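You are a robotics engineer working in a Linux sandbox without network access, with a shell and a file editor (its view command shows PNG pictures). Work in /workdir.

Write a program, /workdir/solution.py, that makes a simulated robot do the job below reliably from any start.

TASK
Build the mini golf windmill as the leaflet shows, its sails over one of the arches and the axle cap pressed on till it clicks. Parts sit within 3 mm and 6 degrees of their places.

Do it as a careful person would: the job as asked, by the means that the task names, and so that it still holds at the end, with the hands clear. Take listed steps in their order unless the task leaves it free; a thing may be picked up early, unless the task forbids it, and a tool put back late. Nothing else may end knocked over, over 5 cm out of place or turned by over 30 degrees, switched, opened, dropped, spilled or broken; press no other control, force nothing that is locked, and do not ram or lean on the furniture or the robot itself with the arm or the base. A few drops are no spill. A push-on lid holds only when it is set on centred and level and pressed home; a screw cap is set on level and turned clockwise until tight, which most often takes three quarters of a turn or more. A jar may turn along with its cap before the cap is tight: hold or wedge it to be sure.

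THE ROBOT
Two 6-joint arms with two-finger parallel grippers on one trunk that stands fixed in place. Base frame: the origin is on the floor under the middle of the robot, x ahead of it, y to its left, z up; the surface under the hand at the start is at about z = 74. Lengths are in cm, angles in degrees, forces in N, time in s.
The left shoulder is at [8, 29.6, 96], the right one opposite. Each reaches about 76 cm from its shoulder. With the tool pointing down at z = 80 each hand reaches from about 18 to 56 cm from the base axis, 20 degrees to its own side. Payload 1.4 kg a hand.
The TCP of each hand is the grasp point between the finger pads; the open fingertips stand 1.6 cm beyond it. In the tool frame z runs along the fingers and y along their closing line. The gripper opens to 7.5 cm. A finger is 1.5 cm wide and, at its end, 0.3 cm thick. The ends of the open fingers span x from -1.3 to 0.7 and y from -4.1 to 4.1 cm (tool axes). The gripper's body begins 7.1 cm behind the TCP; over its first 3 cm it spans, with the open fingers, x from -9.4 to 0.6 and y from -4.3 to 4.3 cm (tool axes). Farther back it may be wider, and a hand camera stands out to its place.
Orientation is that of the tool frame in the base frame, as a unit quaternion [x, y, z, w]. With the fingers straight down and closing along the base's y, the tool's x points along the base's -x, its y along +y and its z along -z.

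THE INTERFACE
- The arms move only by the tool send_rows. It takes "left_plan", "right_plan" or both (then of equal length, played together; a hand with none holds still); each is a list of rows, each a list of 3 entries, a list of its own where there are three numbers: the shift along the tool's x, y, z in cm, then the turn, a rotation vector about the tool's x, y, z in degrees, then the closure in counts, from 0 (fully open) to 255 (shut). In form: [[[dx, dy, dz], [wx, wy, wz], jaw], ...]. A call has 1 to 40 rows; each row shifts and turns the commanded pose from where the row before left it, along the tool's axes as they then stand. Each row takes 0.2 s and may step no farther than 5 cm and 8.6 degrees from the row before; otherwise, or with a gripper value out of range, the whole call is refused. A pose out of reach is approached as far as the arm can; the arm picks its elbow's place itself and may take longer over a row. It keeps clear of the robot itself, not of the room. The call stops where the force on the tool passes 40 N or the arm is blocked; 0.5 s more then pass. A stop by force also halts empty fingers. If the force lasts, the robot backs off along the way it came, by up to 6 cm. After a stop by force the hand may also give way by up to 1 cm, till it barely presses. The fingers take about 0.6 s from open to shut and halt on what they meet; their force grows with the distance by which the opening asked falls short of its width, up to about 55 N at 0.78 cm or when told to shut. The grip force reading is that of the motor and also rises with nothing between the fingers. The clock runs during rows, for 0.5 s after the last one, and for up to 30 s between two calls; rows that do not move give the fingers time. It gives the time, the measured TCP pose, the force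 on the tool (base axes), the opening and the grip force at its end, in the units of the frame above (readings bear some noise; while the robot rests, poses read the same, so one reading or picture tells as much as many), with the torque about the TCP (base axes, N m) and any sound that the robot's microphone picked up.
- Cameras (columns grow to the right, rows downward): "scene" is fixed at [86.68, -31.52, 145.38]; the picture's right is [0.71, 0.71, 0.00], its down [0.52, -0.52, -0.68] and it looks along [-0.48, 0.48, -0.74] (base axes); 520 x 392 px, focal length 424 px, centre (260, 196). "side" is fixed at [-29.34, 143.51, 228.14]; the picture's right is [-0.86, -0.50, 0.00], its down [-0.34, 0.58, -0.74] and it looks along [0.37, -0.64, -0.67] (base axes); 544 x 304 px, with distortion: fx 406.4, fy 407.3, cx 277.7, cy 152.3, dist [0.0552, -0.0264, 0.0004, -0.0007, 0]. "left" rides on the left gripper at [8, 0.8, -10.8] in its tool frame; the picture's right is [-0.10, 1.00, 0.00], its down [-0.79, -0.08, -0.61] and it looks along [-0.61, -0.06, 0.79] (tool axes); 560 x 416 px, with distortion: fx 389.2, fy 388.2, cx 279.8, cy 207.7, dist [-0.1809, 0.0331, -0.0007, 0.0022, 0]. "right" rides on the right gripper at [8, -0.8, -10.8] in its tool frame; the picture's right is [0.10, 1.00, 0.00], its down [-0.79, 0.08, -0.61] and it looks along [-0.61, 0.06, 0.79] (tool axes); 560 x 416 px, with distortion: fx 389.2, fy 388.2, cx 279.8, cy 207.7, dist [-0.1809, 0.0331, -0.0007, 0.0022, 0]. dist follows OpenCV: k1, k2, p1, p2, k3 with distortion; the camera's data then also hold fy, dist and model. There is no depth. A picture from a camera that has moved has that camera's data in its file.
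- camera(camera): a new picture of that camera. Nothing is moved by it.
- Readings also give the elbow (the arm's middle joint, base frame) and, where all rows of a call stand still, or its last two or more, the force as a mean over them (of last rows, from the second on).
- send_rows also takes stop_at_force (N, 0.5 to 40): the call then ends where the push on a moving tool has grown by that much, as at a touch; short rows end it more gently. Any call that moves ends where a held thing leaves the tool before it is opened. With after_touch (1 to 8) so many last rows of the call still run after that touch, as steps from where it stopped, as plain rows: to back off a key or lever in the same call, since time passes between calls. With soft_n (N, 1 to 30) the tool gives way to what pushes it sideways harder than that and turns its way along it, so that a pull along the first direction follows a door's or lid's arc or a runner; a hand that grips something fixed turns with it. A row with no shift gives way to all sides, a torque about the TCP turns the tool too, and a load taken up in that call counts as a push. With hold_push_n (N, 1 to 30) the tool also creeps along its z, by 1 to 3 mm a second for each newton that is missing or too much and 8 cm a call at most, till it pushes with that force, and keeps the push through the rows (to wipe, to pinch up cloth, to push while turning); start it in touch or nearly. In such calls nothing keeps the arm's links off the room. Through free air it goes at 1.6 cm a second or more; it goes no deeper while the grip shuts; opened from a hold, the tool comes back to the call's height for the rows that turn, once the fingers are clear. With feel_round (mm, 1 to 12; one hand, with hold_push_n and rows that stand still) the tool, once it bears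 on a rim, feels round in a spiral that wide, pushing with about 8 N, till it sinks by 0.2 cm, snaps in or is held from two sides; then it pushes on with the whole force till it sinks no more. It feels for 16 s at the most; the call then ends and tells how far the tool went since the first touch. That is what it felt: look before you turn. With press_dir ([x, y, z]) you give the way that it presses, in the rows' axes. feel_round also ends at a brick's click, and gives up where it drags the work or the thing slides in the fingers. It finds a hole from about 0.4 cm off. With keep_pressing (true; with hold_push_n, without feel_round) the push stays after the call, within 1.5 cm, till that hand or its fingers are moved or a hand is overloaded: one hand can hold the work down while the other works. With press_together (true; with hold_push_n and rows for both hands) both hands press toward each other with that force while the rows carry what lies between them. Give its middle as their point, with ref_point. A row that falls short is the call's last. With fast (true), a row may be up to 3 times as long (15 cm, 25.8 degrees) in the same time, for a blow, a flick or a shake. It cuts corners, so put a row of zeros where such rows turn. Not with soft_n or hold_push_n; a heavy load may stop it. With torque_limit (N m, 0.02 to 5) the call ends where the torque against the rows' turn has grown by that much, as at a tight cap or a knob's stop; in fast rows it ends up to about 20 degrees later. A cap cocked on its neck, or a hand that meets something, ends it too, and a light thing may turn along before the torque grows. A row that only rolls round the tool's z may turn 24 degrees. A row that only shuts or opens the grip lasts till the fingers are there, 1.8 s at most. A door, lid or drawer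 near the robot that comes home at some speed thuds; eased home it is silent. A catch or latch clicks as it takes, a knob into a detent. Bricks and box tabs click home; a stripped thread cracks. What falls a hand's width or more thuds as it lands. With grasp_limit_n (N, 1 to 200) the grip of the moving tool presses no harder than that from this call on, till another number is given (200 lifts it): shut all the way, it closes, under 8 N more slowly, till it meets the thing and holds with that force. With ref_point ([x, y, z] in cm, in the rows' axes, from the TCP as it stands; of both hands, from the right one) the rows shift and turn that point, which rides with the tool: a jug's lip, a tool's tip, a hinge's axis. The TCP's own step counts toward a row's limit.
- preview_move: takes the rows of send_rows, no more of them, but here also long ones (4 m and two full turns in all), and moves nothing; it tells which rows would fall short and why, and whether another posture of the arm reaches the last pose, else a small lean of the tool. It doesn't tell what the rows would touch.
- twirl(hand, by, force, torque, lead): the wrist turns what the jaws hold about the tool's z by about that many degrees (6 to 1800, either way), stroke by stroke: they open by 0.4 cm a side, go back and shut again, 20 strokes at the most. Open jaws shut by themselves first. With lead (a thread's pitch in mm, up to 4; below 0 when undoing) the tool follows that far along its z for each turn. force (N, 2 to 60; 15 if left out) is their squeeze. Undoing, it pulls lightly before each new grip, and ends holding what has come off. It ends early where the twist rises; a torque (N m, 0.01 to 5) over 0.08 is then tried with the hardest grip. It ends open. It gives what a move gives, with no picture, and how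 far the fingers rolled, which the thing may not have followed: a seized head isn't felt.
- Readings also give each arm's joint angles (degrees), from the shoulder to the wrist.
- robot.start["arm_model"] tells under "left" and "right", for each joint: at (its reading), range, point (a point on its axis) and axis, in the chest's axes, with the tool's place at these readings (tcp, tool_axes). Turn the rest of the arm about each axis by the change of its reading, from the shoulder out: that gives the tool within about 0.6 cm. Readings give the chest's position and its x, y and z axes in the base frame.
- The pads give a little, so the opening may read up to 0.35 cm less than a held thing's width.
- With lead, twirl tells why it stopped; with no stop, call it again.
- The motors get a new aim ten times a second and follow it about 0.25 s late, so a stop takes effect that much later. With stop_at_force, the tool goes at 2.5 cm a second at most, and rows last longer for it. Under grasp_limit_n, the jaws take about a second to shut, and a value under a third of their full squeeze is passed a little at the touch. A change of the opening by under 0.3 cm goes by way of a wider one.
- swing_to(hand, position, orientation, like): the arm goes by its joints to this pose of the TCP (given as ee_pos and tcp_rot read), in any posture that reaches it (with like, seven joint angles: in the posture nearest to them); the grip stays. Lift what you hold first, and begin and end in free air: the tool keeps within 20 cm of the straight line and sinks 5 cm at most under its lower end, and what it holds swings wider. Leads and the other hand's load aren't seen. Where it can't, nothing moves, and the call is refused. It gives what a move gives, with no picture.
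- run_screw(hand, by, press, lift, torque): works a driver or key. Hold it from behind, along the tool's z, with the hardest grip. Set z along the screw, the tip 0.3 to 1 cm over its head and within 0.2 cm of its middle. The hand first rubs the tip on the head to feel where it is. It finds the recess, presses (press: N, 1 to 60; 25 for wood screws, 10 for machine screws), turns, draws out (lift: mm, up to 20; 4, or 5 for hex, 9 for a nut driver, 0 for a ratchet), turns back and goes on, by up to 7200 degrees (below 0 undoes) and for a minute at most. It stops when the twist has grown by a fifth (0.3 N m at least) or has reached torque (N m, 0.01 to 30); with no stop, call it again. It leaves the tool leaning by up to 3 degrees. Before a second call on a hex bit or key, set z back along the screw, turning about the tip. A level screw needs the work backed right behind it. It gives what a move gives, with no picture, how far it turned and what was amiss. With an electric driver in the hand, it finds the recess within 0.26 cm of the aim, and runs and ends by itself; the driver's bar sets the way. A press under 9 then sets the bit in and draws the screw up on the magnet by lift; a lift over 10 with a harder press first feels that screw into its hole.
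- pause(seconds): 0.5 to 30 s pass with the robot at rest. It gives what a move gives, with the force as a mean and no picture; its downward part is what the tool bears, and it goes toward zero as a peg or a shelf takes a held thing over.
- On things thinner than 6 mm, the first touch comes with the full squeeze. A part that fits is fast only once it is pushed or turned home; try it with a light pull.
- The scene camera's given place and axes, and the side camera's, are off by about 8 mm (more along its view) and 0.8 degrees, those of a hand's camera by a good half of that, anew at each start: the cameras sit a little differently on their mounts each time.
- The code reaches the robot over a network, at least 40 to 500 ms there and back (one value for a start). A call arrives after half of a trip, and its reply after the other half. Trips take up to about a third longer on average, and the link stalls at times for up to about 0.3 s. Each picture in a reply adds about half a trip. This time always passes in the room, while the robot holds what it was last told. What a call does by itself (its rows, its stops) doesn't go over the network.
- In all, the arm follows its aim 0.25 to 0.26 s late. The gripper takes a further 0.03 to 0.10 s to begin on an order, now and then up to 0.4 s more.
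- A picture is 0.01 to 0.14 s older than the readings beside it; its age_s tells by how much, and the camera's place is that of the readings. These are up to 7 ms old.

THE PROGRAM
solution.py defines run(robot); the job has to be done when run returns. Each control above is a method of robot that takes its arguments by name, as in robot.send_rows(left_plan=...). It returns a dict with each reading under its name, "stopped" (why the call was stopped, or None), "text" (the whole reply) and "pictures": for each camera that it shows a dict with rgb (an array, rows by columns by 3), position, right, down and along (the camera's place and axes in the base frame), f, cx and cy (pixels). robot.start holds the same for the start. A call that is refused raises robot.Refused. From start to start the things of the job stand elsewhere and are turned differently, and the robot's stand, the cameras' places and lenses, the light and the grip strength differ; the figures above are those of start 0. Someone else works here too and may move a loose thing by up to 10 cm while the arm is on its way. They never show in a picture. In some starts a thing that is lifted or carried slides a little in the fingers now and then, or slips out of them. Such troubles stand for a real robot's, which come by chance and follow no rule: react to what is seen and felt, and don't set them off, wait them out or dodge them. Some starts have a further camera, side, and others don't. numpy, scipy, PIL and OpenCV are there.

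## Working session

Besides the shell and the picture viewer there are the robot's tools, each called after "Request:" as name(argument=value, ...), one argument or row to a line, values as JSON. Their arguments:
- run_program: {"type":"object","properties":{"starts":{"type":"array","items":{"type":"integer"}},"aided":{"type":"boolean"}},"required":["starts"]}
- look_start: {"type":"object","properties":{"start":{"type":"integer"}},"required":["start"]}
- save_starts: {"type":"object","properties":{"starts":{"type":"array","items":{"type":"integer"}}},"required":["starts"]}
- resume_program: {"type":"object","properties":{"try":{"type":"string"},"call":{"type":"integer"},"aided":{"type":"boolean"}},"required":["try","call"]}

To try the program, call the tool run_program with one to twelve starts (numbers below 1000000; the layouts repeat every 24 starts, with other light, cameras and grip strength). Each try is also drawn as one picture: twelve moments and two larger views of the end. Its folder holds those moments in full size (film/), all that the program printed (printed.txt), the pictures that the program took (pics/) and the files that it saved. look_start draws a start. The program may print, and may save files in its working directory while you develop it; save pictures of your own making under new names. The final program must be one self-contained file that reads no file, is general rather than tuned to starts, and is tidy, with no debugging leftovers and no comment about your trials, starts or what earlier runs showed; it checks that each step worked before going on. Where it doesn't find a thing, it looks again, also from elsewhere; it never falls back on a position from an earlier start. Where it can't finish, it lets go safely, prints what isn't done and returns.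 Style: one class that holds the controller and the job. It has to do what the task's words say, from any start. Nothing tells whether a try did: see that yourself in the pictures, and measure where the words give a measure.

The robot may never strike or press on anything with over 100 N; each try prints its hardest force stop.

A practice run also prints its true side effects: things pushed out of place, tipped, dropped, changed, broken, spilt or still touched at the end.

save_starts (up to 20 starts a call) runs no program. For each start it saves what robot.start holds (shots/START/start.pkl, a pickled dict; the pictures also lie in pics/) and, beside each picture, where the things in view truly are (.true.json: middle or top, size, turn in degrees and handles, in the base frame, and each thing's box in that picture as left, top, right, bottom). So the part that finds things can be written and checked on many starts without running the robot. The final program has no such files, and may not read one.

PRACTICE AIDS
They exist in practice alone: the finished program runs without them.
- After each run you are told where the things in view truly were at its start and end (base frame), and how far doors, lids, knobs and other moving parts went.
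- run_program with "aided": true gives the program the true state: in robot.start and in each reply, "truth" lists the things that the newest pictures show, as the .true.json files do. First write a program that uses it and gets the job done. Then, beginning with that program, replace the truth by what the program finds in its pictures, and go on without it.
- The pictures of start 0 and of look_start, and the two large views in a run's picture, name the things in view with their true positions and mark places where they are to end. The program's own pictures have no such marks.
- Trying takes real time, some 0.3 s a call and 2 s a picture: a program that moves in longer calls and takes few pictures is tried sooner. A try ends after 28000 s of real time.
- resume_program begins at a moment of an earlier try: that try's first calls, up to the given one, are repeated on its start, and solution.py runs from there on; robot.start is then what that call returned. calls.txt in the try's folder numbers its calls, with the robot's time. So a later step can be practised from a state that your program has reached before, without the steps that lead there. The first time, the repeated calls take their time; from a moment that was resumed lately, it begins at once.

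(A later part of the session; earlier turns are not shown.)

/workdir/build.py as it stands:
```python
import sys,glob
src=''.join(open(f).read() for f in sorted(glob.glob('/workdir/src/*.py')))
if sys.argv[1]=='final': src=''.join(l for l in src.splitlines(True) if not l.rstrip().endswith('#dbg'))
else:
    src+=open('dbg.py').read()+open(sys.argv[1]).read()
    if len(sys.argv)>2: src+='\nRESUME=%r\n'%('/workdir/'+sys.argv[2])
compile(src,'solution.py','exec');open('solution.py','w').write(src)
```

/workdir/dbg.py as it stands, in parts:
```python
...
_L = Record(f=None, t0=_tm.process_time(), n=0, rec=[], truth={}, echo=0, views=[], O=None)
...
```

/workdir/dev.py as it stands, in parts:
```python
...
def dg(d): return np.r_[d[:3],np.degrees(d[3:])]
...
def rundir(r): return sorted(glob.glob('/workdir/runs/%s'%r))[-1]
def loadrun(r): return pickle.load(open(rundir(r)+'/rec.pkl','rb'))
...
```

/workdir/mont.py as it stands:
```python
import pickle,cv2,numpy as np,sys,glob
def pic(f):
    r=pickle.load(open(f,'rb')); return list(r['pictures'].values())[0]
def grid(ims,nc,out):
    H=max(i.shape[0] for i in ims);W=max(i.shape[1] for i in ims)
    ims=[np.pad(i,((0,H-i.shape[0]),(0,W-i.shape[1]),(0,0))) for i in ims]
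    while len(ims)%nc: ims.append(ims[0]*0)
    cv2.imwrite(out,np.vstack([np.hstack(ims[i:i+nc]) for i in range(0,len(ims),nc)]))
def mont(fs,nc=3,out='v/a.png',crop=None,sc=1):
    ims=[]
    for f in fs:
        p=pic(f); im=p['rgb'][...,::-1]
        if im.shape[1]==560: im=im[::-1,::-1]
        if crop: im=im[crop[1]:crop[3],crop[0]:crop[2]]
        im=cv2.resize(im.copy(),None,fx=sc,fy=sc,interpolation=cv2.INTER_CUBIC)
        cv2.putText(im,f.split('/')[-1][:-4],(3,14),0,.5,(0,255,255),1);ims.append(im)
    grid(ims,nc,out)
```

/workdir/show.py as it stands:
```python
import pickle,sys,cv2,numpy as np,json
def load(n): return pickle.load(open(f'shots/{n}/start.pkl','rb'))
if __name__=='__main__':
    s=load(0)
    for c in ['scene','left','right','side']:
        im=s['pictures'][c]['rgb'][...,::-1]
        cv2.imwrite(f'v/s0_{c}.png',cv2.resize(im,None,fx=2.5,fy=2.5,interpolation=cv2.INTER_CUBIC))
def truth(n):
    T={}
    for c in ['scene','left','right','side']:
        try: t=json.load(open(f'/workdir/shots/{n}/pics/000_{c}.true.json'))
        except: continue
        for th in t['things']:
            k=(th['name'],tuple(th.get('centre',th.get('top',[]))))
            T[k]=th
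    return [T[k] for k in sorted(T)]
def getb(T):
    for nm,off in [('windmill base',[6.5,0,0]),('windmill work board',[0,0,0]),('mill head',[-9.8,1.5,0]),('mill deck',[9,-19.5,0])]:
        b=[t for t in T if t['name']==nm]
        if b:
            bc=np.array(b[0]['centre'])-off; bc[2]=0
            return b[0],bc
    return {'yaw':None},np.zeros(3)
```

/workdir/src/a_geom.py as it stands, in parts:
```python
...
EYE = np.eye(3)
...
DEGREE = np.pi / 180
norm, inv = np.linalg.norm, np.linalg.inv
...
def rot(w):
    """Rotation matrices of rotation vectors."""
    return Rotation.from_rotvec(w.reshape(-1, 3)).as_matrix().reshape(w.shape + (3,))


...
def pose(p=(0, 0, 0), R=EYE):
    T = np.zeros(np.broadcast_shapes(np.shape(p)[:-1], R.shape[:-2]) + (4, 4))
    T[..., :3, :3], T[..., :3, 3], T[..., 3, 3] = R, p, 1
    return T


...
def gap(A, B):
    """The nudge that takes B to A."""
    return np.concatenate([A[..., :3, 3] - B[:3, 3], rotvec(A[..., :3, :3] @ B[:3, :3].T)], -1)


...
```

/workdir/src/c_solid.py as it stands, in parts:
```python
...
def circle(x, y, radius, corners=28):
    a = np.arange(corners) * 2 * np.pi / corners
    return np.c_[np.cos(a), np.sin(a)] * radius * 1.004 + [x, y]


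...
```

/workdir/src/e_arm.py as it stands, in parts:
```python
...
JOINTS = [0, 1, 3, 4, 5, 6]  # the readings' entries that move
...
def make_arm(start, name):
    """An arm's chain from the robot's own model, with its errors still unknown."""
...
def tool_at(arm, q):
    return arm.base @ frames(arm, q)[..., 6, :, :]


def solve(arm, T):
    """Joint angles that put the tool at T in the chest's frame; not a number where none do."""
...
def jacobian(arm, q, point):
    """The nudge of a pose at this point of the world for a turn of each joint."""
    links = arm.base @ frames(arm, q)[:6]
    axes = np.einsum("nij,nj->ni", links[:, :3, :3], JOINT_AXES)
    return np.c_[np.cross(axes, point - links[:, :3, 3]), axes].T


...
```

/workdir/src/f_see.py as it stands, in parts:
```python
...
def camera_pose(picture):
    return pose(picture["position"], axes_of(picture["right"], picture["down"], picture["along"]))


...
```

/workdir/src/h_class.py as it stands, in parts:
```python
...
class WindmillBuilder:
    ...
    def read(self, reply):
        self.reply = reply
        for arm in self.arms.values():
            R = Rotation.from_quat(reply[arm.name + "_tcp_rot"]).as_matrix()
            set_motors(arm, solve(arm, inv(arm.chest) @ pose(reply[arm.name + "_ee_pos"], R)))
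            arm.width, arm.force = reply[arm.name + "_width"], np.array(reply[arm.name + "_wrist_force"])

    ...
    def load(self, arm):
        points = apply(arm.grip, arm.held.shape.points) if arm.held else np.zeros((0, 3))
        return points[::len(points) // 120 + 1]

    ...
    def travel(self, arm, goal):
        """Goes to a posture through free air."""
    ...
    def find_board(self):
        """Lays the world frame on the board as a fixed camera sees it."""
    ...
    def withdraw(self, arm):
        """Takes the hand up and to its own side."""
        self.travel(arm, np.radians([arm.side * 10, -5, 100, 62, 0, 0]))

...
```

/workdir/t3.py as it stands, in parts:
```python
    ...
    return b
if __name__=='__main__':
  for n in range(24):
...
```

Request:
run_program(
  starts=[5],
  aided=true,
)

```text
start 5: the program ran to its end; ended at 256 s after 242 calls; force stops 0; side effects: none; picture: runs/007_start5/film.png
truly, at the start (base frame, cm): plain mill wall middle [47.0, 27.0, 80.0], turned 0.0 degrees; arched mill wall middle [28.5, 24.0, 78.7], turned -90.0 degrees; plain mill wall middle [47.0, 21.0, 80.0], turned 0.0 degrees; arched mill wall middle [34.5, 24.0, 78.7], turned -90.0 degrees; mill deck middle [48.0, -15.5, 76.0], turned -90.0 degrees; tower tube middle [21.8, 13.4, 78.8], turned -55.0 degrees; mill head middle [29.2, 5.5, 78.9], turned -90.0 degrees; cork spacer middle [32.2, 11.7, 75.4], turned 148.0 degrees; sail cross middle [32.5, -15.0, 75.5], turned -90.0 degrees; yellow axle cap middle [20.7, -0.1, 74.6], turned -94.0 degrees; green long-sleeved shirt middle [38.1, 45.1, 76.6], its own corners (two of the hem, then the upper outer ends) [[33.5, 44.5, 74.3], [33.0, 48.9, 74.1], [40.6, 51.2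, 75.6], [46.0, 41.5, 74.4]], the middle of its top edge [41.4, 54.9, 74.2], 17% lying open; windmill base middle [45.5, 4.0, 75.5], turned -90.0 degrees; windmill work board middle [39.0, 4.0, 75.5], turned -90.0 degrees; red t-shirt middle [35.2, -38.0, 76.2], its own corners (two of the hem, then the upper outer ends) [[30.1, -40.4, 74.3], [35.6, -37.4, 74.2], [38.4, -44.2, 74.1], [30.8, -26.5, 74.1]], the middle of its top edge [39.7, -34.5, 74.2], 22% lying open; windmill leaflet middle [67.5, 5.1, 87.3], turned -93.0 degrees; folded t-shirt middle [61.1, -35.0, 77.1], turned -89.0 degrees
truly, at the end (base frame, cm): plain mill wall middle [45.5, 7.8, 80.2], turned 0.0 degrees; arched mill wall middle [42.2, 4.0, 80.1], turned -90.0 degrees; plain mill wall middle [45.5, 0.2, 80.2], turned 0.0 degrees; arched mill wall middle [48.6, 4.0, 80.1], turned -90.0 degrees; mill deck middle [48.0, -15.5, 76.0], turned -90.0 degrees; tower tube middle [21.8, 13.4, 78.8], turned -55.0 degrees; mill head middle [29.2, 5.5, 78.9], turned -90.0 degrees; cork spacer middle [32.2, 11.7, 75.4], turned 148.0 degrees; sail cross middle [32.5, -15.0, 75.5], turned -90.0 degrees; yellow axle cap middle [20.7, -0.1, 74.6], turned -94.0 degrees; windmill base middle [45.5, 4.0, 75.5], turned -90.0 degrees; windmill work board middle [39.0, 4.0, 75.5], turned -90.0 degrees; windmill leaflet middle [67.5, 5.1, 87.3], turned -93.0 degrees; green long-sleeved shirt middle [38.1, 45.1, 76.6], its own corners (two of the hem, then the upper outer ends) [[33.5, 44.5, 74.3], [33.0, 48.9, 74.1], [40.6, 51.2, 75.6], [46.0, 41.5, 74.4]], the middle of its top edge [41.4, 54.9, 74.2], 17% lying open; red t-shirt middle [35.2, -38.0, 76.2], its own corners (two of the hem, then the upper outer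 ends) [[30.1, -40.4, 74.3], [35.6, -37.4, 74.2], [38.4, -44.2, 74.1], [30.8, -26.5, 74.1]], the middle of its top edge [39.7, -34.5, 74.2], 22% lying open; folded t-shirt middle [61.1, -35.0, 77.1], turned -89.0 degrees
RESULT (np.float64(0.02408401054986419), np.float64(0.02384443198157604), np.float64(0.32054281256716))
RESULT (np.float64(-0.036963390963461795), np.float64(0.09566493763047779), np.float64(0.509120342366464))
RESULT (np.float64(0.010583482347395087), np.float64(0.19938925892213377), np.float64(1.530096214860755))
RESULT (np.float64(0.02659269339940454), np.float64(0.10406010321756386), np.float64(0.4353649811649099))
```

```bash
cd /workdir && grep -E 'measure|PUSH|confirm|gripped|SOUND|STATE' runs/007_start5/log.txt | cut -c3-250 | sed -E 's/(first|second) (plain|arched) wall//; s/sd \[[^]]*\]//; s/est-true.*//; s/ +/ /g'
```

```text
 38 16 STATE survey call 38 t 40.5
 44 16 confirm 0.93/91 [ 8.04 16.99 2.25] 
 47 16 confirm 0.85/120 [ 7.89 17.05 2.28] 
 52 16 gripped 0.54 53.1 [-0.01 -0.06 -0. 0.34 -0.19 -0.26]
 57 16 STATE call 57 t 76.3
 59 16 measure 0.96/197 [-0.2 0.1 3.14 0.45 0.37 -0.04] grip [1.97 0.03 6.54] 
 62 17 measure 0.95/195 [-0.03 0.01 1.86 0.24 0.23 0.26] grip [1.98 0.03 6.58] 
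 70 17 measure 0.95/194 [-0.07 0.15 1.43 0.05 0.13 0.13] grip [1.99 0.05 6.6 ] 
 73 17 measure 0.98/188 [ 0.12 0.01 0.87 -0.15 -0.28 0.06] grip [1.94 0.04 6.56] 
 76 17 measure 0.98/183 [ 0.01 0.01 0.05 0.03 0.05 -0.1 ] grip [1.98 0.07 6.58] 
 77 17 PUSH 2 extra [-0. 0.67 0.4 0.41 0.13 0. ] dq [ 0. 0.09 0.18 -0.01 0.04 -0.04] F [-2.1 0.7 7.7]
 78 17 PUSH 4 extra [-0.01 1.34 0.8 0.79 0.25 0. ] dq [ 0. 0.2 0.36 -0.24 -0.05 -0.03] F [ 1.8 -1.8 17.5]
 79 17 PUSH 7 extra [-0.01 2.34 1.39 1.37 0.45 -0. ] dq [-0.03 0.69 0.29 0.16 -0.16 -0.04] F [-2.8 2.3 26. ]
 80 17 PUSH 10 extra [-0.01 3.32 1.95 1.69 0.67 -0.04] dq [ 0.03 1.26 0.52 0.01 -0.06 0.03] F [-2.3 1.3 33.2]
 82 17 measure 0.77/164 [-0.07 0.34 -1.21 0.11 1.1 -3.15] grip [ 1.48 -0.16 6.73] 
 83 17 PUSH 0 extra [0. 0. 0. 0. 0. 0.] dq [ 0.18 0.19 -0.56 0.55 -0.06 0.17] F [-3.4 3.3 0.4]
 85 18 measure 0.98/183 [-0.01 0.02 0.14 0.28 0.25 -0.36] grip [2.02 0.01 6.56] 
 89 18 confirm 0.96/222 [ 6.49 -3.78 2.42] 
 95 18 confirm 0.93/78 [ 8.2 22.97 2.06] 
 99 18 confirm 0.87/113 [ 8.09 22.86 2.22] 
 105 18 gripped 0.54 53.6 [-0.02 0.07 -0.06 -0.27 -0.06 0.12]
 110 18 STATE call 110 t 127.5
 112 19 measure 0.99/153 [-0.03 0.2 3.07 0.72 -1.73 0.12] grip [1.97 0.08 6.52] 
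 115 19 measure 1.00/132 [ 0. -0.03 2.2 -0.1 -0.08 -0.29] grip [ 1.94 -0.01 6.49] 
 122 19 measure 0.98/122 [ 0.04 -0.01 1.32 0.02 0.11 -0.01] grip [1.93 0.01 6.58] 
 125 19 measure 0.99/107 [-0.01 0.01 0.72 -0.19 -0.15 -0.06] grip [1.92 0.06 6.51] 
 128 19 measure 1.00/98 [ 0.02 0.01 0.11 -0.08 -0.12 0.02] grip [1.91 0.08 6.54] 
 129 19 PUSH 3 extra [-0.01 0.92 0.57 0.51 0.06 0.01] dq [ 0.01 -0.12 0.67 -0.6 0.1 0. ] F [ 1.1 -1.2 10.7]
 130 19 PUSH 6 extra [-0.01 1.83 1.14 1.03 0.1 0.02] dq [ 0.04 0.01 1.03 -1. 0.16 0.01] F [ 1.1 -0.5 20.1]
 131 19 PUSH 0 extra [0. 0. 0. 0. 0. 0.] dq [-0.03 -0.24 0.3 -0.4 -0.09 -0.1 ] F [-3. 2.2 -1.2]
 133 20 measure 0.97/99 [ 0.08 0.01 0.13 -0.11 -0.2 0.04] grip [1.94 0.07 6.54] 
 137 20 confirm 0.95/114 [6.59 3.81 2.36] 
 143 20 confirm 0.99/65 [-4.87 20.22 1.15] 
 145 20 confirm 0.95/92 [-4.45 20.38 1.17] 
 147 20 gripped 0.54 53.3 [-0.01 0.04 0.03 -0.16 -0.04 -0.1 ]
 152 20 STATE call 152 t 173.6
 154 21 measure 0.92/235 [ 0.06 -0.33 9.46 -0.54 -0.69 -0.03] grip [3.9 0.04 6.01] 
 157 21 measure 0.90/244 [-0.1 -0.09 8.3 0.18 0.4 -0.05] grip [3.85 0.01 6.02] 
 165 21 measure 0.94/234 [ 0.14 0.02 7.55 -0.05 -0.08 -0.51] grip [3.96 0.02 6.05] 
 168 21 measure 0.88/227 [ 0.11 -0.03 6.99 0.01 0.5 0.46] grip [3.92 0.07 6.01] 
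 171 22 measure 0.91/202 [-0.06 0.02 4.66 -0.2 0.73 -0.19] grip [ 3.89 -0.06 6.04] 
 174 22 measure 0.86/194 [-0.06 0.14 4.04 0.03 0.68 0.19] grip [ 3.93 -0.1 6.02] 
 177 22 measure 0.85/202 [ 0.02 0.01 3.39 -0.03 0.44 0.34] grip [ 3.93 -0.13 6.02] 
 180 22 measure 0.85/129 [ 0.03 -0.09 0.26 -0.51 -0.74 -0.16] grip [3.86 0. 5.99] 
 181 22 PUSH 3 extra [-0.01 1.02 0.61 0.7 -0.57 -0.01] dq [ 0.07 0.16 0.63 -0.47 0.15 0.03] F [-2.6 0.8 8.2]
 182 22 PUSH 6 extra [-0.01 2.02 1.21 1.34 -1.16 -0.01] dq [ 0.03 0.33 1.1 -0.72 0.26 0.05] F [ 1.4 -0.4 22. ]
 183 22 PUSH 0 extra [0. 0. 0. 0. 0. 0.] dq [ 0.09 -0.08 0.55 -0.53 0.43 0.17] F [ 1.2 -0.3 -0.5]
 185 23 measure 0.88/155 [-0.09 -0.04 0.03 -0.36 -0.57 -0.86] grip [ 3.95 -0.05 5.98] 
 189 23 confirm 0.86/138 [ 9.88 -0.09 2.41] 
 195 23 confirm 0.98/75 [-10.43 19.95 0.96] 
 198 23 confirm 0.94/94 [-10.54 19.51 0.77] 
 200 23 gripped 0.58 52.6 [-0. 0.02 -0.06 -0.13 0.17 -0.46]
 205 23 STATE call 205 t 227.9
 207 24 measure 0.92/238 [ 0.08 0.53 9.88 0.06 -0.65 -0.3 ] grip [2.44 0.04 6.33] 
 210 24 measure 0.91/228 [ 0.02 -0.08 8.38 -0.19 0.04 0.29] grip [2.46 0.03 6.3 ] 
 218 24 measure 0.91/229 [ 0.03 -0.16 7.61 -0.11 0.18 0.22] grip [2.42 0.03 6.36] 
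 221 25 measure 0.90/223 [ 0.03 -0.14 6.87 0.05 0.1 0.02] grip [2.39 0.01 6.39] 
 224 25 measure 0.82/188 [ 0.14 -0.16 4.99 -0.32 -0.38 0.29] grip [2.45 0.08 6.34] 
 227 25 measure 0.84/181 [ 0.04 -0.11 4.31 -0.21 -0.12 0.07] grip [2.43 0.09 6.37] 
 230 25 measure 0.89/193 [-0. -0.1 3.43 0.07 0.18 0.16] grip [2.42 0.04 6.32] 
 233 26 measure 0.93/165 [ 0. -0.08 0.24 -0.19 0.11 0.02] grip [2.46 0.04 6.31] 
 234 26 PUSH 3 extra [-0. 0.9 0.56 0.39 -0.25 0.01] dq [-0.12 0.14 0.46 -0.27 0. -0.16] F [-2.1 1.8 6.3]
 235 26 PUSH 6 extra [-0.01 1.8 1.1 0.72 -0.5 0.03] dq [ 0.04 0.24 0.68 -0.44 0.11 -0.16] F [ 1.3 -2.1 20.7]
 236 26 PUSH 0 extra [0. 0. 0. 0. 0. 0.] dq [-0.07 -0.03 0.12 0.03 0.05 -0.16] F [ 1.7 -1.1 -1. ]
 238 26 measure 0.92/175 [-0.11 0.01 0.11 -0.09 0.46 0.14] grip [2.5 0.05 6.34] 
 242 26 confirm 0.96/207 [3.2 0.02 2.43] 
 242 26 STATE walls call 242 t 255.7
```

```bash
cd /workdir && awk '($2>=62 && $2<=71) || ($2>=157 && $2<=166)' runs/007_start5/log.txt | grep -E 'settle|miss|send|look' | cut -c3-250 | sed -E 's/ +/ /g'; cat > t5.py <<'EOF'
exec(open('dev.py').read())
import re
R=loadrun('007_start5');rec=R[0];a=make_arm(rec[0][2],'left');h='left'
for l in open(rundir('007_start5')+'/log.txt'):
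    m=re.search(r'^2 +(\d+) +\d+ send left \d+ lag \[(.*?)\]',l)
    if m and int(m[1]) in(74,77,78,79,80,129,130,181,182,234,235):
        r=rec[int(m[1])][2];lag=np.array(m[2].split(),float)
        T=pose(r[h+'_ee_pos'],Rotation.from_quat(r[h+'_tcp_rot']).as_matrix());q=solve(a,inv(a.chest)@T)
        tau=-jacobian(a,q,T[:3,3]).T@np.r_[np.array(r[h+'_wrist_force'])/100,r[h+'_torque']]
        print(m[1],lag,tau,r[h+'_torque'],tau/(lag*DEGREE+1e-9))
EOF
python3 t5.py
```

```text
 62 17 look left 0.98 of 463 [-0.02 -0.01 -0.03 0.11 -0.04 -0.12] #61
 62 17 look right 0.94 of 659 [ 0.05 -0.01 0. 0.09 0.15 0.06] #62
 63 17 send left 2 lag [ 0.08 -0.34 -0.1 -0.69 0.56 0.64] F [ 3.9 -3.2 -0.6] w 0.54 None
 63 17 miss [ 0.02 0.12 0.46 -0.18 0.09 -0.15] moved [ 0.06 -0.09 1.72 -1.61 0.21 0.14]
 63 17 settle [ 0.19 -0.12 0.31 -0.13 -0.36 -0.15]
 64 17 send left 1 lag [-0.07 -0.47 0.21 -0.47 -0.2 0.55] F [-1.5 0. -0.7] w 0.54 None
 64 17 miss [ 0.15 0.13 -0.31 -0.3 0.13 0.08] moved [ 0.16 -0.11 -0.5 -0.34 0.08 0.15]
 64 17 settle [-0.29 0.14 -0.04 0.48 0.32 -0.14]
 65 17 send left 1 lag [-0.09 -0.18 -0.25 0.68 -0.31 0.5 ] F [ 1. -0.1 -1.5] w 0.54 None
 65 17 miss [ 0.01 -0.29 0.45 -0.25 -0.12 0.05] moved [-0.11 -0.38 0.68 0.09 -0.14 0.1 ]
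 65 17 settle [ 0.01 -0.09 -0.02 0.1 0.11 0.02]
 66 17 send left 1 lag [ 0.03 -0.18 -0.07 -0.58 0.48 -0.12] F [ 0.5 -0.9 -0.3] w 0.54 None
 66 17 miss [-0.12 -0. -0.17 0.05 -0.02 0.16] moved [-0.12 -0. -0.18 -0.05 0.12 0.12]
 66 17 settle [-0.01 0.11 -0.11 0.29 0.21 0.29]
 67 17 send left 1 lag [-0.02 -0.42 0.4 0.11 -0.41 -0.44] F [ 1.9 -1. -0.7] w 0.54 None
 67 17 miss [ 0.04 0.24 -0.47 0.32 -0.13 -0.24] moved [ 0.04 0.24 -0.47 0.46 -0.32 -0.28]
 67 17 settle [-0.1 -0.01 -0.11 0. 0.23 -0.12]
 68 17 send left 1 lag [-0.01 -0.12 -0.27 0.78 0.47 -0.26] F [ 2.5 -1.8 -0.8] w 0.54 None
 68 17 miss [-0.01 -0.3 0.67 -0.46 -0.01 -0.05] moved [-0.01 -0.3 0.67 -0.35 0.15 -0.03]
 70 17 look left 0.97 of 454 [ 0.03 0.05 -0.08 0.14 0.12 -0.01] #69
 70 17 look right 0.96 of 629 [ 0.02 -0. -0.01 0.1 0.02 0.02] #70
 71 17 send left 5 lag [-0.14 0.31 0.17 -1.06 0. 0.15] F [-0.6 0.6 2.4] w 0.54 None
 71 17 miss [ 0.05 -0.18 -0.25 0.4 0.08 0.15] moved [-0.05 0.56 0.65 -1.39 0.05 0.2 ]
 157 21 look left 0.98 of 530 [-0.02 -0.14 -0.02 -0.01 0.07 -0.22] #156
 157 21 look right 0.92 of 735 [-0.02 0.01 -0.02 -0.07 -0.03 0.09] #157
 158 21 send left 3 lag [-0. -1.18 1.96 -1.88 -0.32 0.44] F [ 4.2 -3.5 0.5] w 0.54 None
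 158 21 miss [ 0. 0.75 -1.54 1.05 -0.17 -0.05] moved [ 0.13 0.13 0.51 -0.77 -0.17 0.04]
 158 21 settle [-0.12 -0.02 -0.07 -0.27 -0.18 -0.09]
 159 21 send left 1 lag [-0.05 -0.52 0.28 0.38 0.6 0.42] F [-1.2 -0.1 -1.8] w 0.54 None
 159 21 miss [ 0.05 -0.43 0.67 -0.33 0.05 0.02] moved [ 0.05 -0.43 0.67 -0.15 0.23 0.03]
 159 21 settle [ 0.06 -0.06 -0.12 -0.12 -0.34 -0.06]
 160 21 send left 1 lag [ 0.01 -0.62 0.91 -1.17 0.67 0.48] F [-2. 0.8 -0.6] w 0.54 None
 160 21 miss [-0.06 0.1 -0.63 0.16 -0.02 -0.06] moved [-0.06 0.1 -0.63 0.02 0.05 -0. ]
 160 21 settle [-0.16 0.14 -0.35 0.17 0.08 0.01]
 161 21 send left 1 lag [ 0.03 -0.25 0.98 -0.14 -0.28 0.25] F [ 0.7 -1.2 1.3] w 0.54 None
 161 21 miss [-0.02 0.2 -0.07 -0.13 0.18 0.23] moved [ 0. 0.43 0.19 -0.06 0.12 0.27]
 161 21 settle [-0.05 0.1 0.09 0. -0.34 0.27]
 162 21 send left 1 lag [ 0.05 -0.3 1.05 -0.13 -0.24 -0.33] F [-2.4 1.3 0.1] w 0.54 None
 162 21 miss [-0.02 0.06 -0.1 0.18 -0.08 -0.04] moved [-0.02 0.06 -0.1 0.34 -0.26 -0.09]
 162 21 settle [ 0.05 -0.04 0.13 -0.36 -0.53 0.14]
 163 21 send left 1 lag [ 0.06 -0.7 1.64 -1.03 0.17 -0.29] F [ 1.6 -1.6 0.6] w 0.54 None
 163 21 miss [-0.01 0.4 -0.69 0.02 -0.05 -0.09] moved [-0.01 0.4 -0.69 -0.09 -0.02 -0.09]
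 165 21 look left 0.97 of 539 [-0.06 0.03 -0.15 0.19 0.34 -0.13] #164
 165 21 look right 0.93 of 725 [-0. 0. -0. -0.04 -0.02 0.03] #165
 166 21 send left 4 lag [-0.12 -0.96 1.41 -1.42 -0.46 -0.61] F [ 6.2 -3. 0.3] w 0.54 None
 166 21 miss [ 0.06 0.26 -0.46 0.39 0.16 0.04] moved [-0.06 -0.16 1.75 -1.61 -0. -0.65]
74 [-0.03  0.13  0.09 -0.77  0.48  0.39] [-0.27 -0.52 -1.65 -1.38  0.12 -0.16] [0.02, -0.01, 0.01] [  523.21  -228.2  -1049.84   102.88    13.95   -23.41]
77 [-0.09  0.72  0.14  0.9   0.33  0.52] [ 0.38  3.55  1.7  -0.04  0.11 -0.04] [-0.01, -0.19, -0.01] [-243.59  282.42  696.64   -2.83   19.33   -4.35]
78 [-0.09  1.27  0.35  1.51  0.54  0.51] [0.11 8.29 5.4  0.97 0.05 0.07] [0.03, 0.39, 0.04] [-67.87 374.04 883.35  36.74   5.17   8.25]
79 [-0.05  1.78  1.01  1.69  0.84  0.52] [-0.17 12.    6.33  0.25  0.6   0.02] [-0.07, -0.22, 0.14] [200.   386.35 358.88   8.46  40.63   2.08]
80 [-0.09  2.19  1.33  2.16  0.95  0.41] [ 0.14 15.32  8.38  0.53  0.56 -0.05] [-0.03, -0.09, 0.06] [-87.49 400.85 361.21  14.06  33.96  -7.08]
129 [-0.17  0.78  0.34  0.21 -0.36 -0.64] [ 0.25  4.46  3.05  0.39 -0.16 -0.  ] [0.02, 0.42, -0.03] [-84.03 327.91 513.49 105.57  25.01   0.08]
130 [-0.19  1.55  0.55  1.13 -0.36 -0.6 ] [-0.03  8.32  5.28  0.46 -0.02 -0.04] [0.04, 0.6, -0.02] [ 10.52 307.43 550.26  23.14   3.15   4.  ]
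181 [-0.08  0.74  0.75  1.16 -0.07  0.3 ] [ 0.28  3.46  1.41 -0.4  -0.07  0.17] [0.34, 0.05, 0.09] [-200.62  268.05  107.81  -19.75   59.82   32.46]
182 [-0.05  1.56  0.88  2.05 -0.78  0.27] [-0.28 10.37  6.41  0.99 -0.15 -0.  ] [0.62, 0.22, 0.07] [324.12 380.73 417.42  27.53  10.86  -0.66]
234 [-0.13  0.38  0.65  0.78  0.23 -0.55] [-0.11  2.49  0.89 -0.35 -0.05  0.09] [-0.1, -0.05, 0.02] [ 46.99 375.58  78.09 -26.07 -13.04  -8.92]
235 [-0.3   1.18  0.97  1.28 -0.14 -0.53] [ 0.45  8.86  5.92  0.84  0.08 -0.14] [0.57, 0.1, -0.04] [-86.8  429.99 349.39  37.43 -34.11  15.14]
```

```bash
cd /workdir && cat > t5.py <<'EOF'
exec(open('dev.py').read())
R=loadrun('007_start5');rec=R[0];h='left';a=make_arm(rec[0][2],h);sg=-a.side;scale=DEGREE*np.array([sg,1,1,1,sg,sg])
C=None;E=[]
for i,(k,kw,r) in enumerate(rec):
    if k=='swing_to' and kw['hand']==h: C=pose(kw['position'],Rotation.from_quat(kw['orientation']).as_matrix())
    if k=='send_rows':
        for row in kw.get(h+'_plan',[]): C=C@pose(row[0],rot(np.radians(row[1])))
    show=57<=i<=71 or 152<=i<=166
    if k=='send_rows' and h+'_plan' in kw:
        T=pose(r[h+'_ee_pos'],Rotation.from_quat(r[h+'_tcp_rot']).as_matrix());q=solve(a,inv(a.chest)@T)
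        qr=(np.array(r[h+'_joint angles'])[JOINTS]-[0,0,0,0,90,0])*scale;E.append(dg(gap(T,tool_at(a,qr))))
        if show: print(i,'cmd',solve(a,inv(a.chest)@C)/DEGREE,'j',qr/DEGREE,'ee-fk',E[-1],r['chest position'])
    if k=='camera' and kw['camera']==h and show:
        Tc=camera_pose(r['pictures'][h])@inv(a.told_mount);print(i,'   cam',solve(a,inv(a.chest)@Tc)/DEGREE,'cam-ee',dg(gap(Tc,T)))
print(np.mean(E,0),np.std(E,0),a.chest)
EOF
python3 t5.py | sed -E 's/ +/ /g'
```

```text
57 cmd [-40.43 45.36 66.91 50.95 -15.26 -33.94] j [-40.3 45.2 66.6 50.8 -14.5 -33.2] ee-fk [-0.04 0.02 -0.07 0.1 0.1 -0.01] [-0.0, 0.01, 96.0]
58 cam [-40.37 45.25 66.57 50.98 -14.61 -33.4 ] cam-ee [-0.03 -0.01 0.04 0.03 -0.01 0.16]
60 cmd [-40.17 45.72 69.14 47. -13.93 -33.26] j [-40.3 45.7 68.7 47.9 -14.6 -33.4] ee-fk [-0.01 0.03 -0.02 -0. 0.03 0.06] [-0.0, 0.01, 96.0]
61 cam [-40.31 45.66 68.8 47.9 -14.64 -33.45] cam-ee [-0.02 -0. 0.01 0.05 -0.02 -0.02]
63 cmd [-40.13 45.25 70.39 45.57 -13.82 -32.67] j [-40.2 45.6 70.4 46.3 -14.3 -33.4] ee-fk [-0.02 0.04 -0.04 0.13 -0.01 -0.08] [-0.0, 0.01, 96.0]
64 cmd [-40.12 45.01 70.2 45.45 -14.5 -32.6 ] j [-40.1 45.5 70. 46. -14.4 -33.1] ee-fk [ 0.03 -0.02 0.01 -0.15 -0.01 0.06] [-0.0, 0.01, 96.0]
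65 cmd [-40.25 44.93 70.43 46.69 -14.75 -32.55] j [-40.2 45.1 70.6 46.1 -14.4 -33. ] ee-fk [ 0.03 0.03 -0.04 0. -0.03 0.1 ] [-0.0, 0.01, 96.0]
66 cmd [-40.25 44.93 70.43 45.37 -13.84 -33.04] j [-40.3 45.2 70.3 46.1 -14.3 -32.9] ee-fk [-0.01 0.03 -0.01 -0.02 -0.04 0.05] [-0.0, 0.01, 96.0]
67 cmd [-40.25 44.93 70.44 46.53 -15.04 -33.65] j [-40.2 45.2 70.3 46.1 -14.6 -33.2] ee-fk [-0.03 -0. -0.01 0.15 0.13 -0.01] [-0.0, 0.01, 96.0]
68 cmd [-40.25 44.93 70.44 46.85 -14.01 -33.5 ] j [-40.2 45.1 70.5 46.3 -14.5 -33.2] ee-fk [-0.03 -0.04 -0.05 -0.08 -0.04 -0.01] [-0.0, 0.01, 96.0]
69 cam [-40.25 45.12 70.53 46.31 -14.51 -33.25] cam-ee [-0.02 0.01 0.02 0.1 0.08 0. ]
71 cmd [-40.43 45.92 71.53 43.62 -14.43 -32.9 ] j [-40.3 45.6 71.3 44.7 -14.6 -33.1] ee-fk [-0.05 -0.01 -0.04 -0.07 0.14 -0.09] [-0.0, 0.01, 96.0]
152 cmd [-29.29 44.22 55.16 63.51 24.42 61.89] j [-29.3 44.5 54.2 63.6 23.7 62.4] ee-fk [ 0.02 -0.02 0.02 -0.01 0.04 -0. ] [-0.0, 0.01, 96.0]
153 cam [-29.37 44.41 54.36 63.38 23.62 62.24] cam-ee [-0.02 -0.04 -0.01 -0. -0.14 0.1 ]
155 cmd [-29.01 45.16 56.04 62.01 23.34 63.13] j [-29. 45.2 55.4 62.8 23.8 62.9] ee-fk [ 0.01 0.06 -0.01 -0.04 -0.01 0.08] [-0.0, 0.01, 96.0]
156 cam [-29.01 45.17 55.55 62.51 23.61 62.85] cam-ee [ 0.06 -0.05 -0.03 0.12 -0.19 0.01]
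158 cmd [-28.79 44.04 58.1 59.99 23.34 63.37] j [-28.8 45.1 56.3 61.7 23.7 63. ] ee-fk [-0.01 0.02 -0.03 0.1 0.13 0.08] [-0.0, 0.01, 96.0]
159 cmd [-28.79 44.27 57.09 62.1 24.48 63.38] j [-28.8 44.8 56.8 61.7 23.8 63. ] ee-fk [ 0. 0.02 0.01 -0.06 0.07 0.07] [-0.0, 0.01, 96.0]
160 cmd [-28.79 44.27 57.09 60.56 24.6 63.44] j [-28.8 44.8 56.3 61.7 24. 63. ] ee-fk [ 0.03 -0. -0.02 0.06 -0.01 0.05] [-0.0, 0.01, 96.0]
161 cmd [-28.78 45.08 57.35 61.54 23.77 63.48] j [-28.8 45.3 56.3 61.7 24. 63.2] ee-fk [-0.03 -0.01 -0.05 -0.01 0.07 -0.04] [-0.0, 0.01, 96.0]
162 cmd [-28.78 45.08 57.31 61.89 23.55 62.81] j [-28.8 45.3 56.4 61.9 23.8 63.1] ee-fk [-0.01 -0.02 -0.01 0.04 0.04 -0.06] [-0.0, 0.01, 96.0]
163 cmd [-28.78 45.08 57.21 60.89 23.94 62.76] j [-28.8 45.8 55.6 61.9 23.8 63.1] ee-fk [-0.02 -0.02 0.03 0.01 -0.01 0.02] [-0.0, 0.01, 96.0]
164 cam [-28.9 45.65 56.18 61.63 23.64 62.98] cam-ee [-0.11 0.04 -0.19 0.2 0.13 0.04]
166 cmd [-29.01 44.66 58.74 58.89 23.31 61.79] j [-28.9 45.6 57.3 60.3 23.7 62.4] ee-fk [-0.03 -0.01 -0.03 -0.03 0.09 -0.02] [-0.0, 0.01, 96.0]
[-0. 0. -0.01 0. 0. 0.01] [0.02 0.02 0.03 0.06 0.07 0.06] [[ 1. 0. 0. -0. ]
 [-0. 1. 0. 0.01]
 [ 0. 0. 1. 96. ]
 [ 0. 0. 0. 1. ]]
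```

```bash
cd /workdir && cat > m3.py <<'EOF'
def main(b):
    b.find_board()
    for a in b.arms.values(): b.withdraw(a)
    a = b.arms["left"]; r = b.robot; out = []
    def step(tag, d, w=(0, 0, 0), n=1):
        rep = r.send_rows(left_plan=[[list(map(float, d)), list(map(float, w)), 0]] * n)
        out.append((tag, _L.n))
    for q in ([-29, 38, 55, 63, 24, 62], [-30, 15, 110, 45, 5, -28]):
        b.travel(a, np.radians(q)); R = tool_at(a, a.command)[:3, :3]
        for i in range(4): step("hold", [0, 0, 0], n=1 + i)
        for k in range(3):
            for s in [1] * 8 + [-1] * 16 + [1] * 8: step("t%d" % k, R.T @ EYE[k] * 0.1 * s)
        for s in [1] * 6 + [-1] * 12 + [1] * 6: step("r1", [0, 0, 0], R.T @ Y * 0.3 * s)
        for s in [1, -1, -1, 1]:
            step("big", R.T @ X * 1.0 * s)
            for i in range(3): step("hold", [0, 0, 0], n=1 + 2 * i)
        b.read(_L.rec[-1][2])
    _pk.dump(out, open("tags.pkl", "wb"))
EOF
python3 build.py m3.py
cat > t6.py <<'EOF'
exec(open('dev.py').read())
import matplotlib;matplotlib.use('Agg');import matplotlib.pyplot as plt
def series(run,h='left'):
    rec=loadrun(run)[0];a=make_arm(rec[0][2],h);sg=-a.side;scale=DEGREE*np.array([sg,1,1,1,sg,sg]);S={}
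    for i,(k,kw,r) in enumerate(rec):
        if k=='swing_to' and kw['hand']==h: C=pose(kw['position'],Rotation.from_quat(kw['orientation']).as_matrix())
        if k=='send_rows' and h+'_plan' in kw:
            for row in kw[h+'_plan']: C=C@pose(row[0],rot(np.radians(row[1])))
            T=pose(r[h+'_ee_pos'],Rotation.from_quat(r[h+'_tcp_rot']).as_matrix())
            S[i]=(C,T,solve(a,inv(a.chest)@C),(np.array(r[h+'_joint angles'])[JOINTS]-[0,0,0,0,90,0])*scale,np.r_[r[h+'_wrist_force'],r[h+'_torque']])
    return a,S
if __name__=='__main__':
    run=sys.argv[1];a,S=series(run);tags=pickle.load(open(rundir(run)+'/tags.pkl','rb'));n=len(tags)//2
    f,ax=plt.subplots(4,2,figsize=(17,10))
    for j in range(2):
        D=[S[i] for t,i in tags[j*n:(j+1)*n]];C0=D[0][0]
        c=np.array([dg(gap(d[0],C0)) for d in D]);m=np.array([dg(gap(d[1],C0)) for d in D])
        qc=np.array([d[2]-D[0][2] for d in D])/DEGREE;qm=np.array([d[3]-D[0][2] for d in D])/DEGREE
        for k in range(6):
            ax[k//3,j].plot(c[:,k],'rgb'[k%3]+':');ax[k//3,j].plot(m[:,k],'rgb'[k%3]+'.-',ms=3)
            ax[2+k//3,j].plot(qc[:,k],'rgb'[k%3]+':');ax[2+k//3,j].plot(qm[:,k],'rgb'[k%3]+'.-',ms=3)
    for x in ax.ravel(): x.grid()
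    plt.tight_layout();plt.savefig('v/a.png',dpi=90)
EOF
```

```text
(no output)
```

Request:
run_program(
  starts=[5],
  aided=true,
)

```text
start 5: the program ran to its end; ended at 264 s after 292 calls; force stops 0; side effects: none; picture: runs/008_start5/film.png
truly, at the start (base frame, cm): plain mill wall middle [47.0, 27.0, 80.0], turned 0.0 degrees; arched mill wall middle [28.5, 24.0, 78.7], turned -90.0 degrees; plain mill wall middle [47.0, 21.0, 80.0], turned 0.0 degrees; arched mill wall middle [34.5, 24.0, 78.7], turned -90.0 degrees; mill deck middle [48.0, -15.5, 76.0], turned -90.0 degrees; tower tube middle [21.8, 13.4, 78.8], turned -55.0 degrees; mill head middle [29.2, 5.5, 78.9], turned -90.0 degrees; cork spacer middle [32.2, 11.7, 75.4], turned 148.0 degrees; sail cross middle [32.5, -15.0, 75.5], turned -90.0 degrees; yellow axle cap middle [20.7, -0.1, 74.6], turned -94.0 degrees; green long-sleeved shirt middle [38.1, 45.1, 76.6], its own corners (two of the hem, then the upper outer ends) [[33.5, 44.5, 74.3], [33.0, 48.9, 74.1], [40.6, 51.2, 75.6], [46.0, 41.5, 74.4]], the middle of its top edge [41.4, 54.9, 74.2], 17% lying open; windmill base middle [45.5, 4.0, 75.5], turned -90.0 degrees; windmill work board middle [39.0, 4.0, 75.5], turned -90.0 degrees; red t-shirt middle [35.2, -38.0, 76.2], its own corners (two of the hem, then the upper outer ends) [[30.1, -40.4, 74.3], [35.6, -37.4, 74.2], [38.4, -44.2, 74.1], [30.8, -26.5, 74.1]], the middle of its top edge [39.7, -34.5, 74.2], 22% lying open; windmill leaflet middle [67.5, 5.1, 87.3], turned -93.0 degrees; folded t-shirt middle [61.1, -35.0, 77.1], turned -89.0 degrees
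truly, at the end (base frame, cm): plain mill wall middle [47.0, 27.0, 80.0], turned 0.0 degrees; arched mill wall middle [28.5, 24.0, 78.7], turned -90.0 degrees; plain mill wall middle [47.0, 21.0, 80.0], turned 0.0 degrees; arched mill wall middle [34.5, 24.0, 78.7], turned -90.0 degrees; mill deck middle [48.0, -15.5, 76.0], turned -90.0 degrees; tower tube middle [21.8, 13.4, 78.8], turned -55.0 degrees; mill head middle [29.2, 5.5, 78.9], turned -90.0 degrees; cork spacer middle [32.2, 11.7, 75.4], turned 148.0 degrees; sail cross middle [32.5, -15.0, 75.5], turned -90.0 degrees; yellow axle cap middle [20.7, -0.1, 74.6], turned -94.0 degrees; windmill work board middle [39.0, 4.0, 75.5], turned -90.0 degrees; windmill base middle [45.5, 4.0, 75.5], turned -90.0 degrees; red t-shirt middle [35.2, -38.0, 76.2], its own corners (two of the hem, then the upper outer ends) [[30.1, -40.4, 74.3], [35.6, -37.4, 74.2], [38.4, -44.2, 74.1], [30.8, -26.5, 74.1]], the middle of its top edge [39.7, -34.5, 74.2], 22% lying open; windmill leaflet middle [67.5, 5.1, 87.3], turned -93.0 degrees; folded t-shirt middle [61.1, -35.0, 77.1], turned -89.0 degrees; green long-sleeved shirt middle [38.1, 45.1, 76.6], its own corners (two of the hem, then the upper outer ends) [[33.5, 44.5, 74.3], [33.0, 48.9, 74.1], [40.6, 51.2, 75.6], [46.0, 41.5, 74.4]], the middle of its top edge [41.4, 54.9, 74.2], 17% lying open
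```

```bash
cd /workdir && python3 t6.py 008_start5
```

```text
Traceback (most recent call last):
  File "/workdir/t6.py", line 2, in <module>
    import matplotlib;matplotlib.use('Agg');import matplotlib.pyplot as plt
    ^^^^^^^^^^^^^^^^^
ModuleNotFoundError: No module named 'matplotlib'
```

View /workdir/v/a.png

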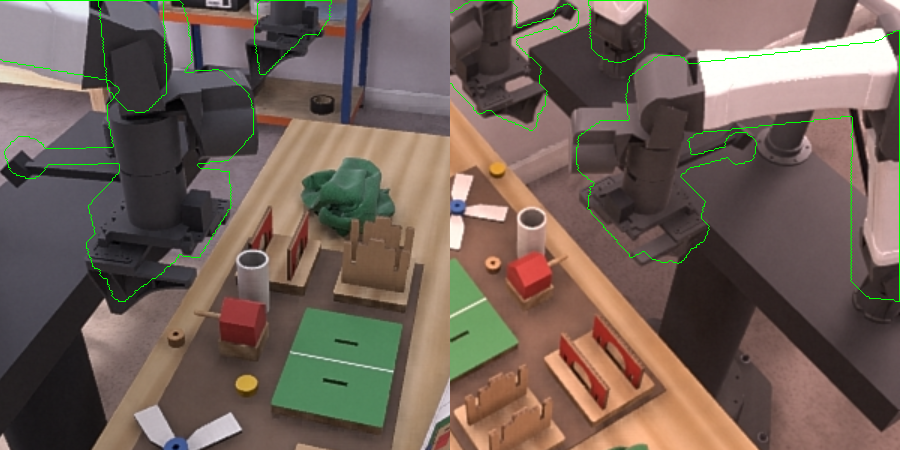

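```bash
cd /workdir && python3 - <<'EOF'
s=open('t6.py').read()
s=s.replace("import matplotlib;matplotlib.use('Agg');import matplotlib.pyplot as plt\n",'''def plot(c,m,g,W=800,H=230):
    im=np.full((H,W,3),255,np.uint8);lo=min(c.min(),m.min())-.05;hi=max(c.max(),m.max())+.05
    y=lambda v:(H-1)*(hi-v)/(hi-lo);x=np.linspace(30,W-5,len(c))
    for v in np.arange(np.ceil(lo/g),hi/g)*g: cv2.line(im,(0,int(y(v))),(W,int(y(v))),(220,220,220));cv2.putText(im,'%.1f'%v,(0,int(y(v))),0,.35,(0,0,0))
    for k,col in enumerate([(0,0,255),(0,150,0),(255,0,0)]):
        cv2.polylines(im,[(np.c_[x,y(m[:,k])]*16).astype(np.int32)],False,col,1,cv2.LINE_AA,4)
        for p in np.c_[x,y(c[:,k])]: cv2.circle(im,tuple(p.astype(int)),1,col,-1)
    im[-1]=0;return im
''')
s=s.replace("    f,ax=plt.subplots(4,2,figsize=(17,10))\n","    ims={}\n")
s=s[:s.index("        for k in range(6):")]+'''        for k,(u,v,g) in enumerate([(c[:,:3],m[:,:3],.2),(c[:,3:],m[:,3:],.5),(qc[:,:3],qm[:,:3],.5),(qc[:,3:],qm[:,3:],.5)]): ims[k,j]=plot(u,v,g,H=380 if k==0 else 200)
    grid([ims[k] for k in sorted(ims)],2,'v/a.png')
'''
s=s.replace("grid([ims[k] for k in sorted(ims)],2,'v/a.png')","cv2.imwrite('v/a.png',np.vstack([np.hstack([ims[k,0],ims[k,1]]) for k in range(4)]))")
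open('t6.py','w').write(s)
EOF
python3 t6.py 008_start5
```

```text
(no output)
```

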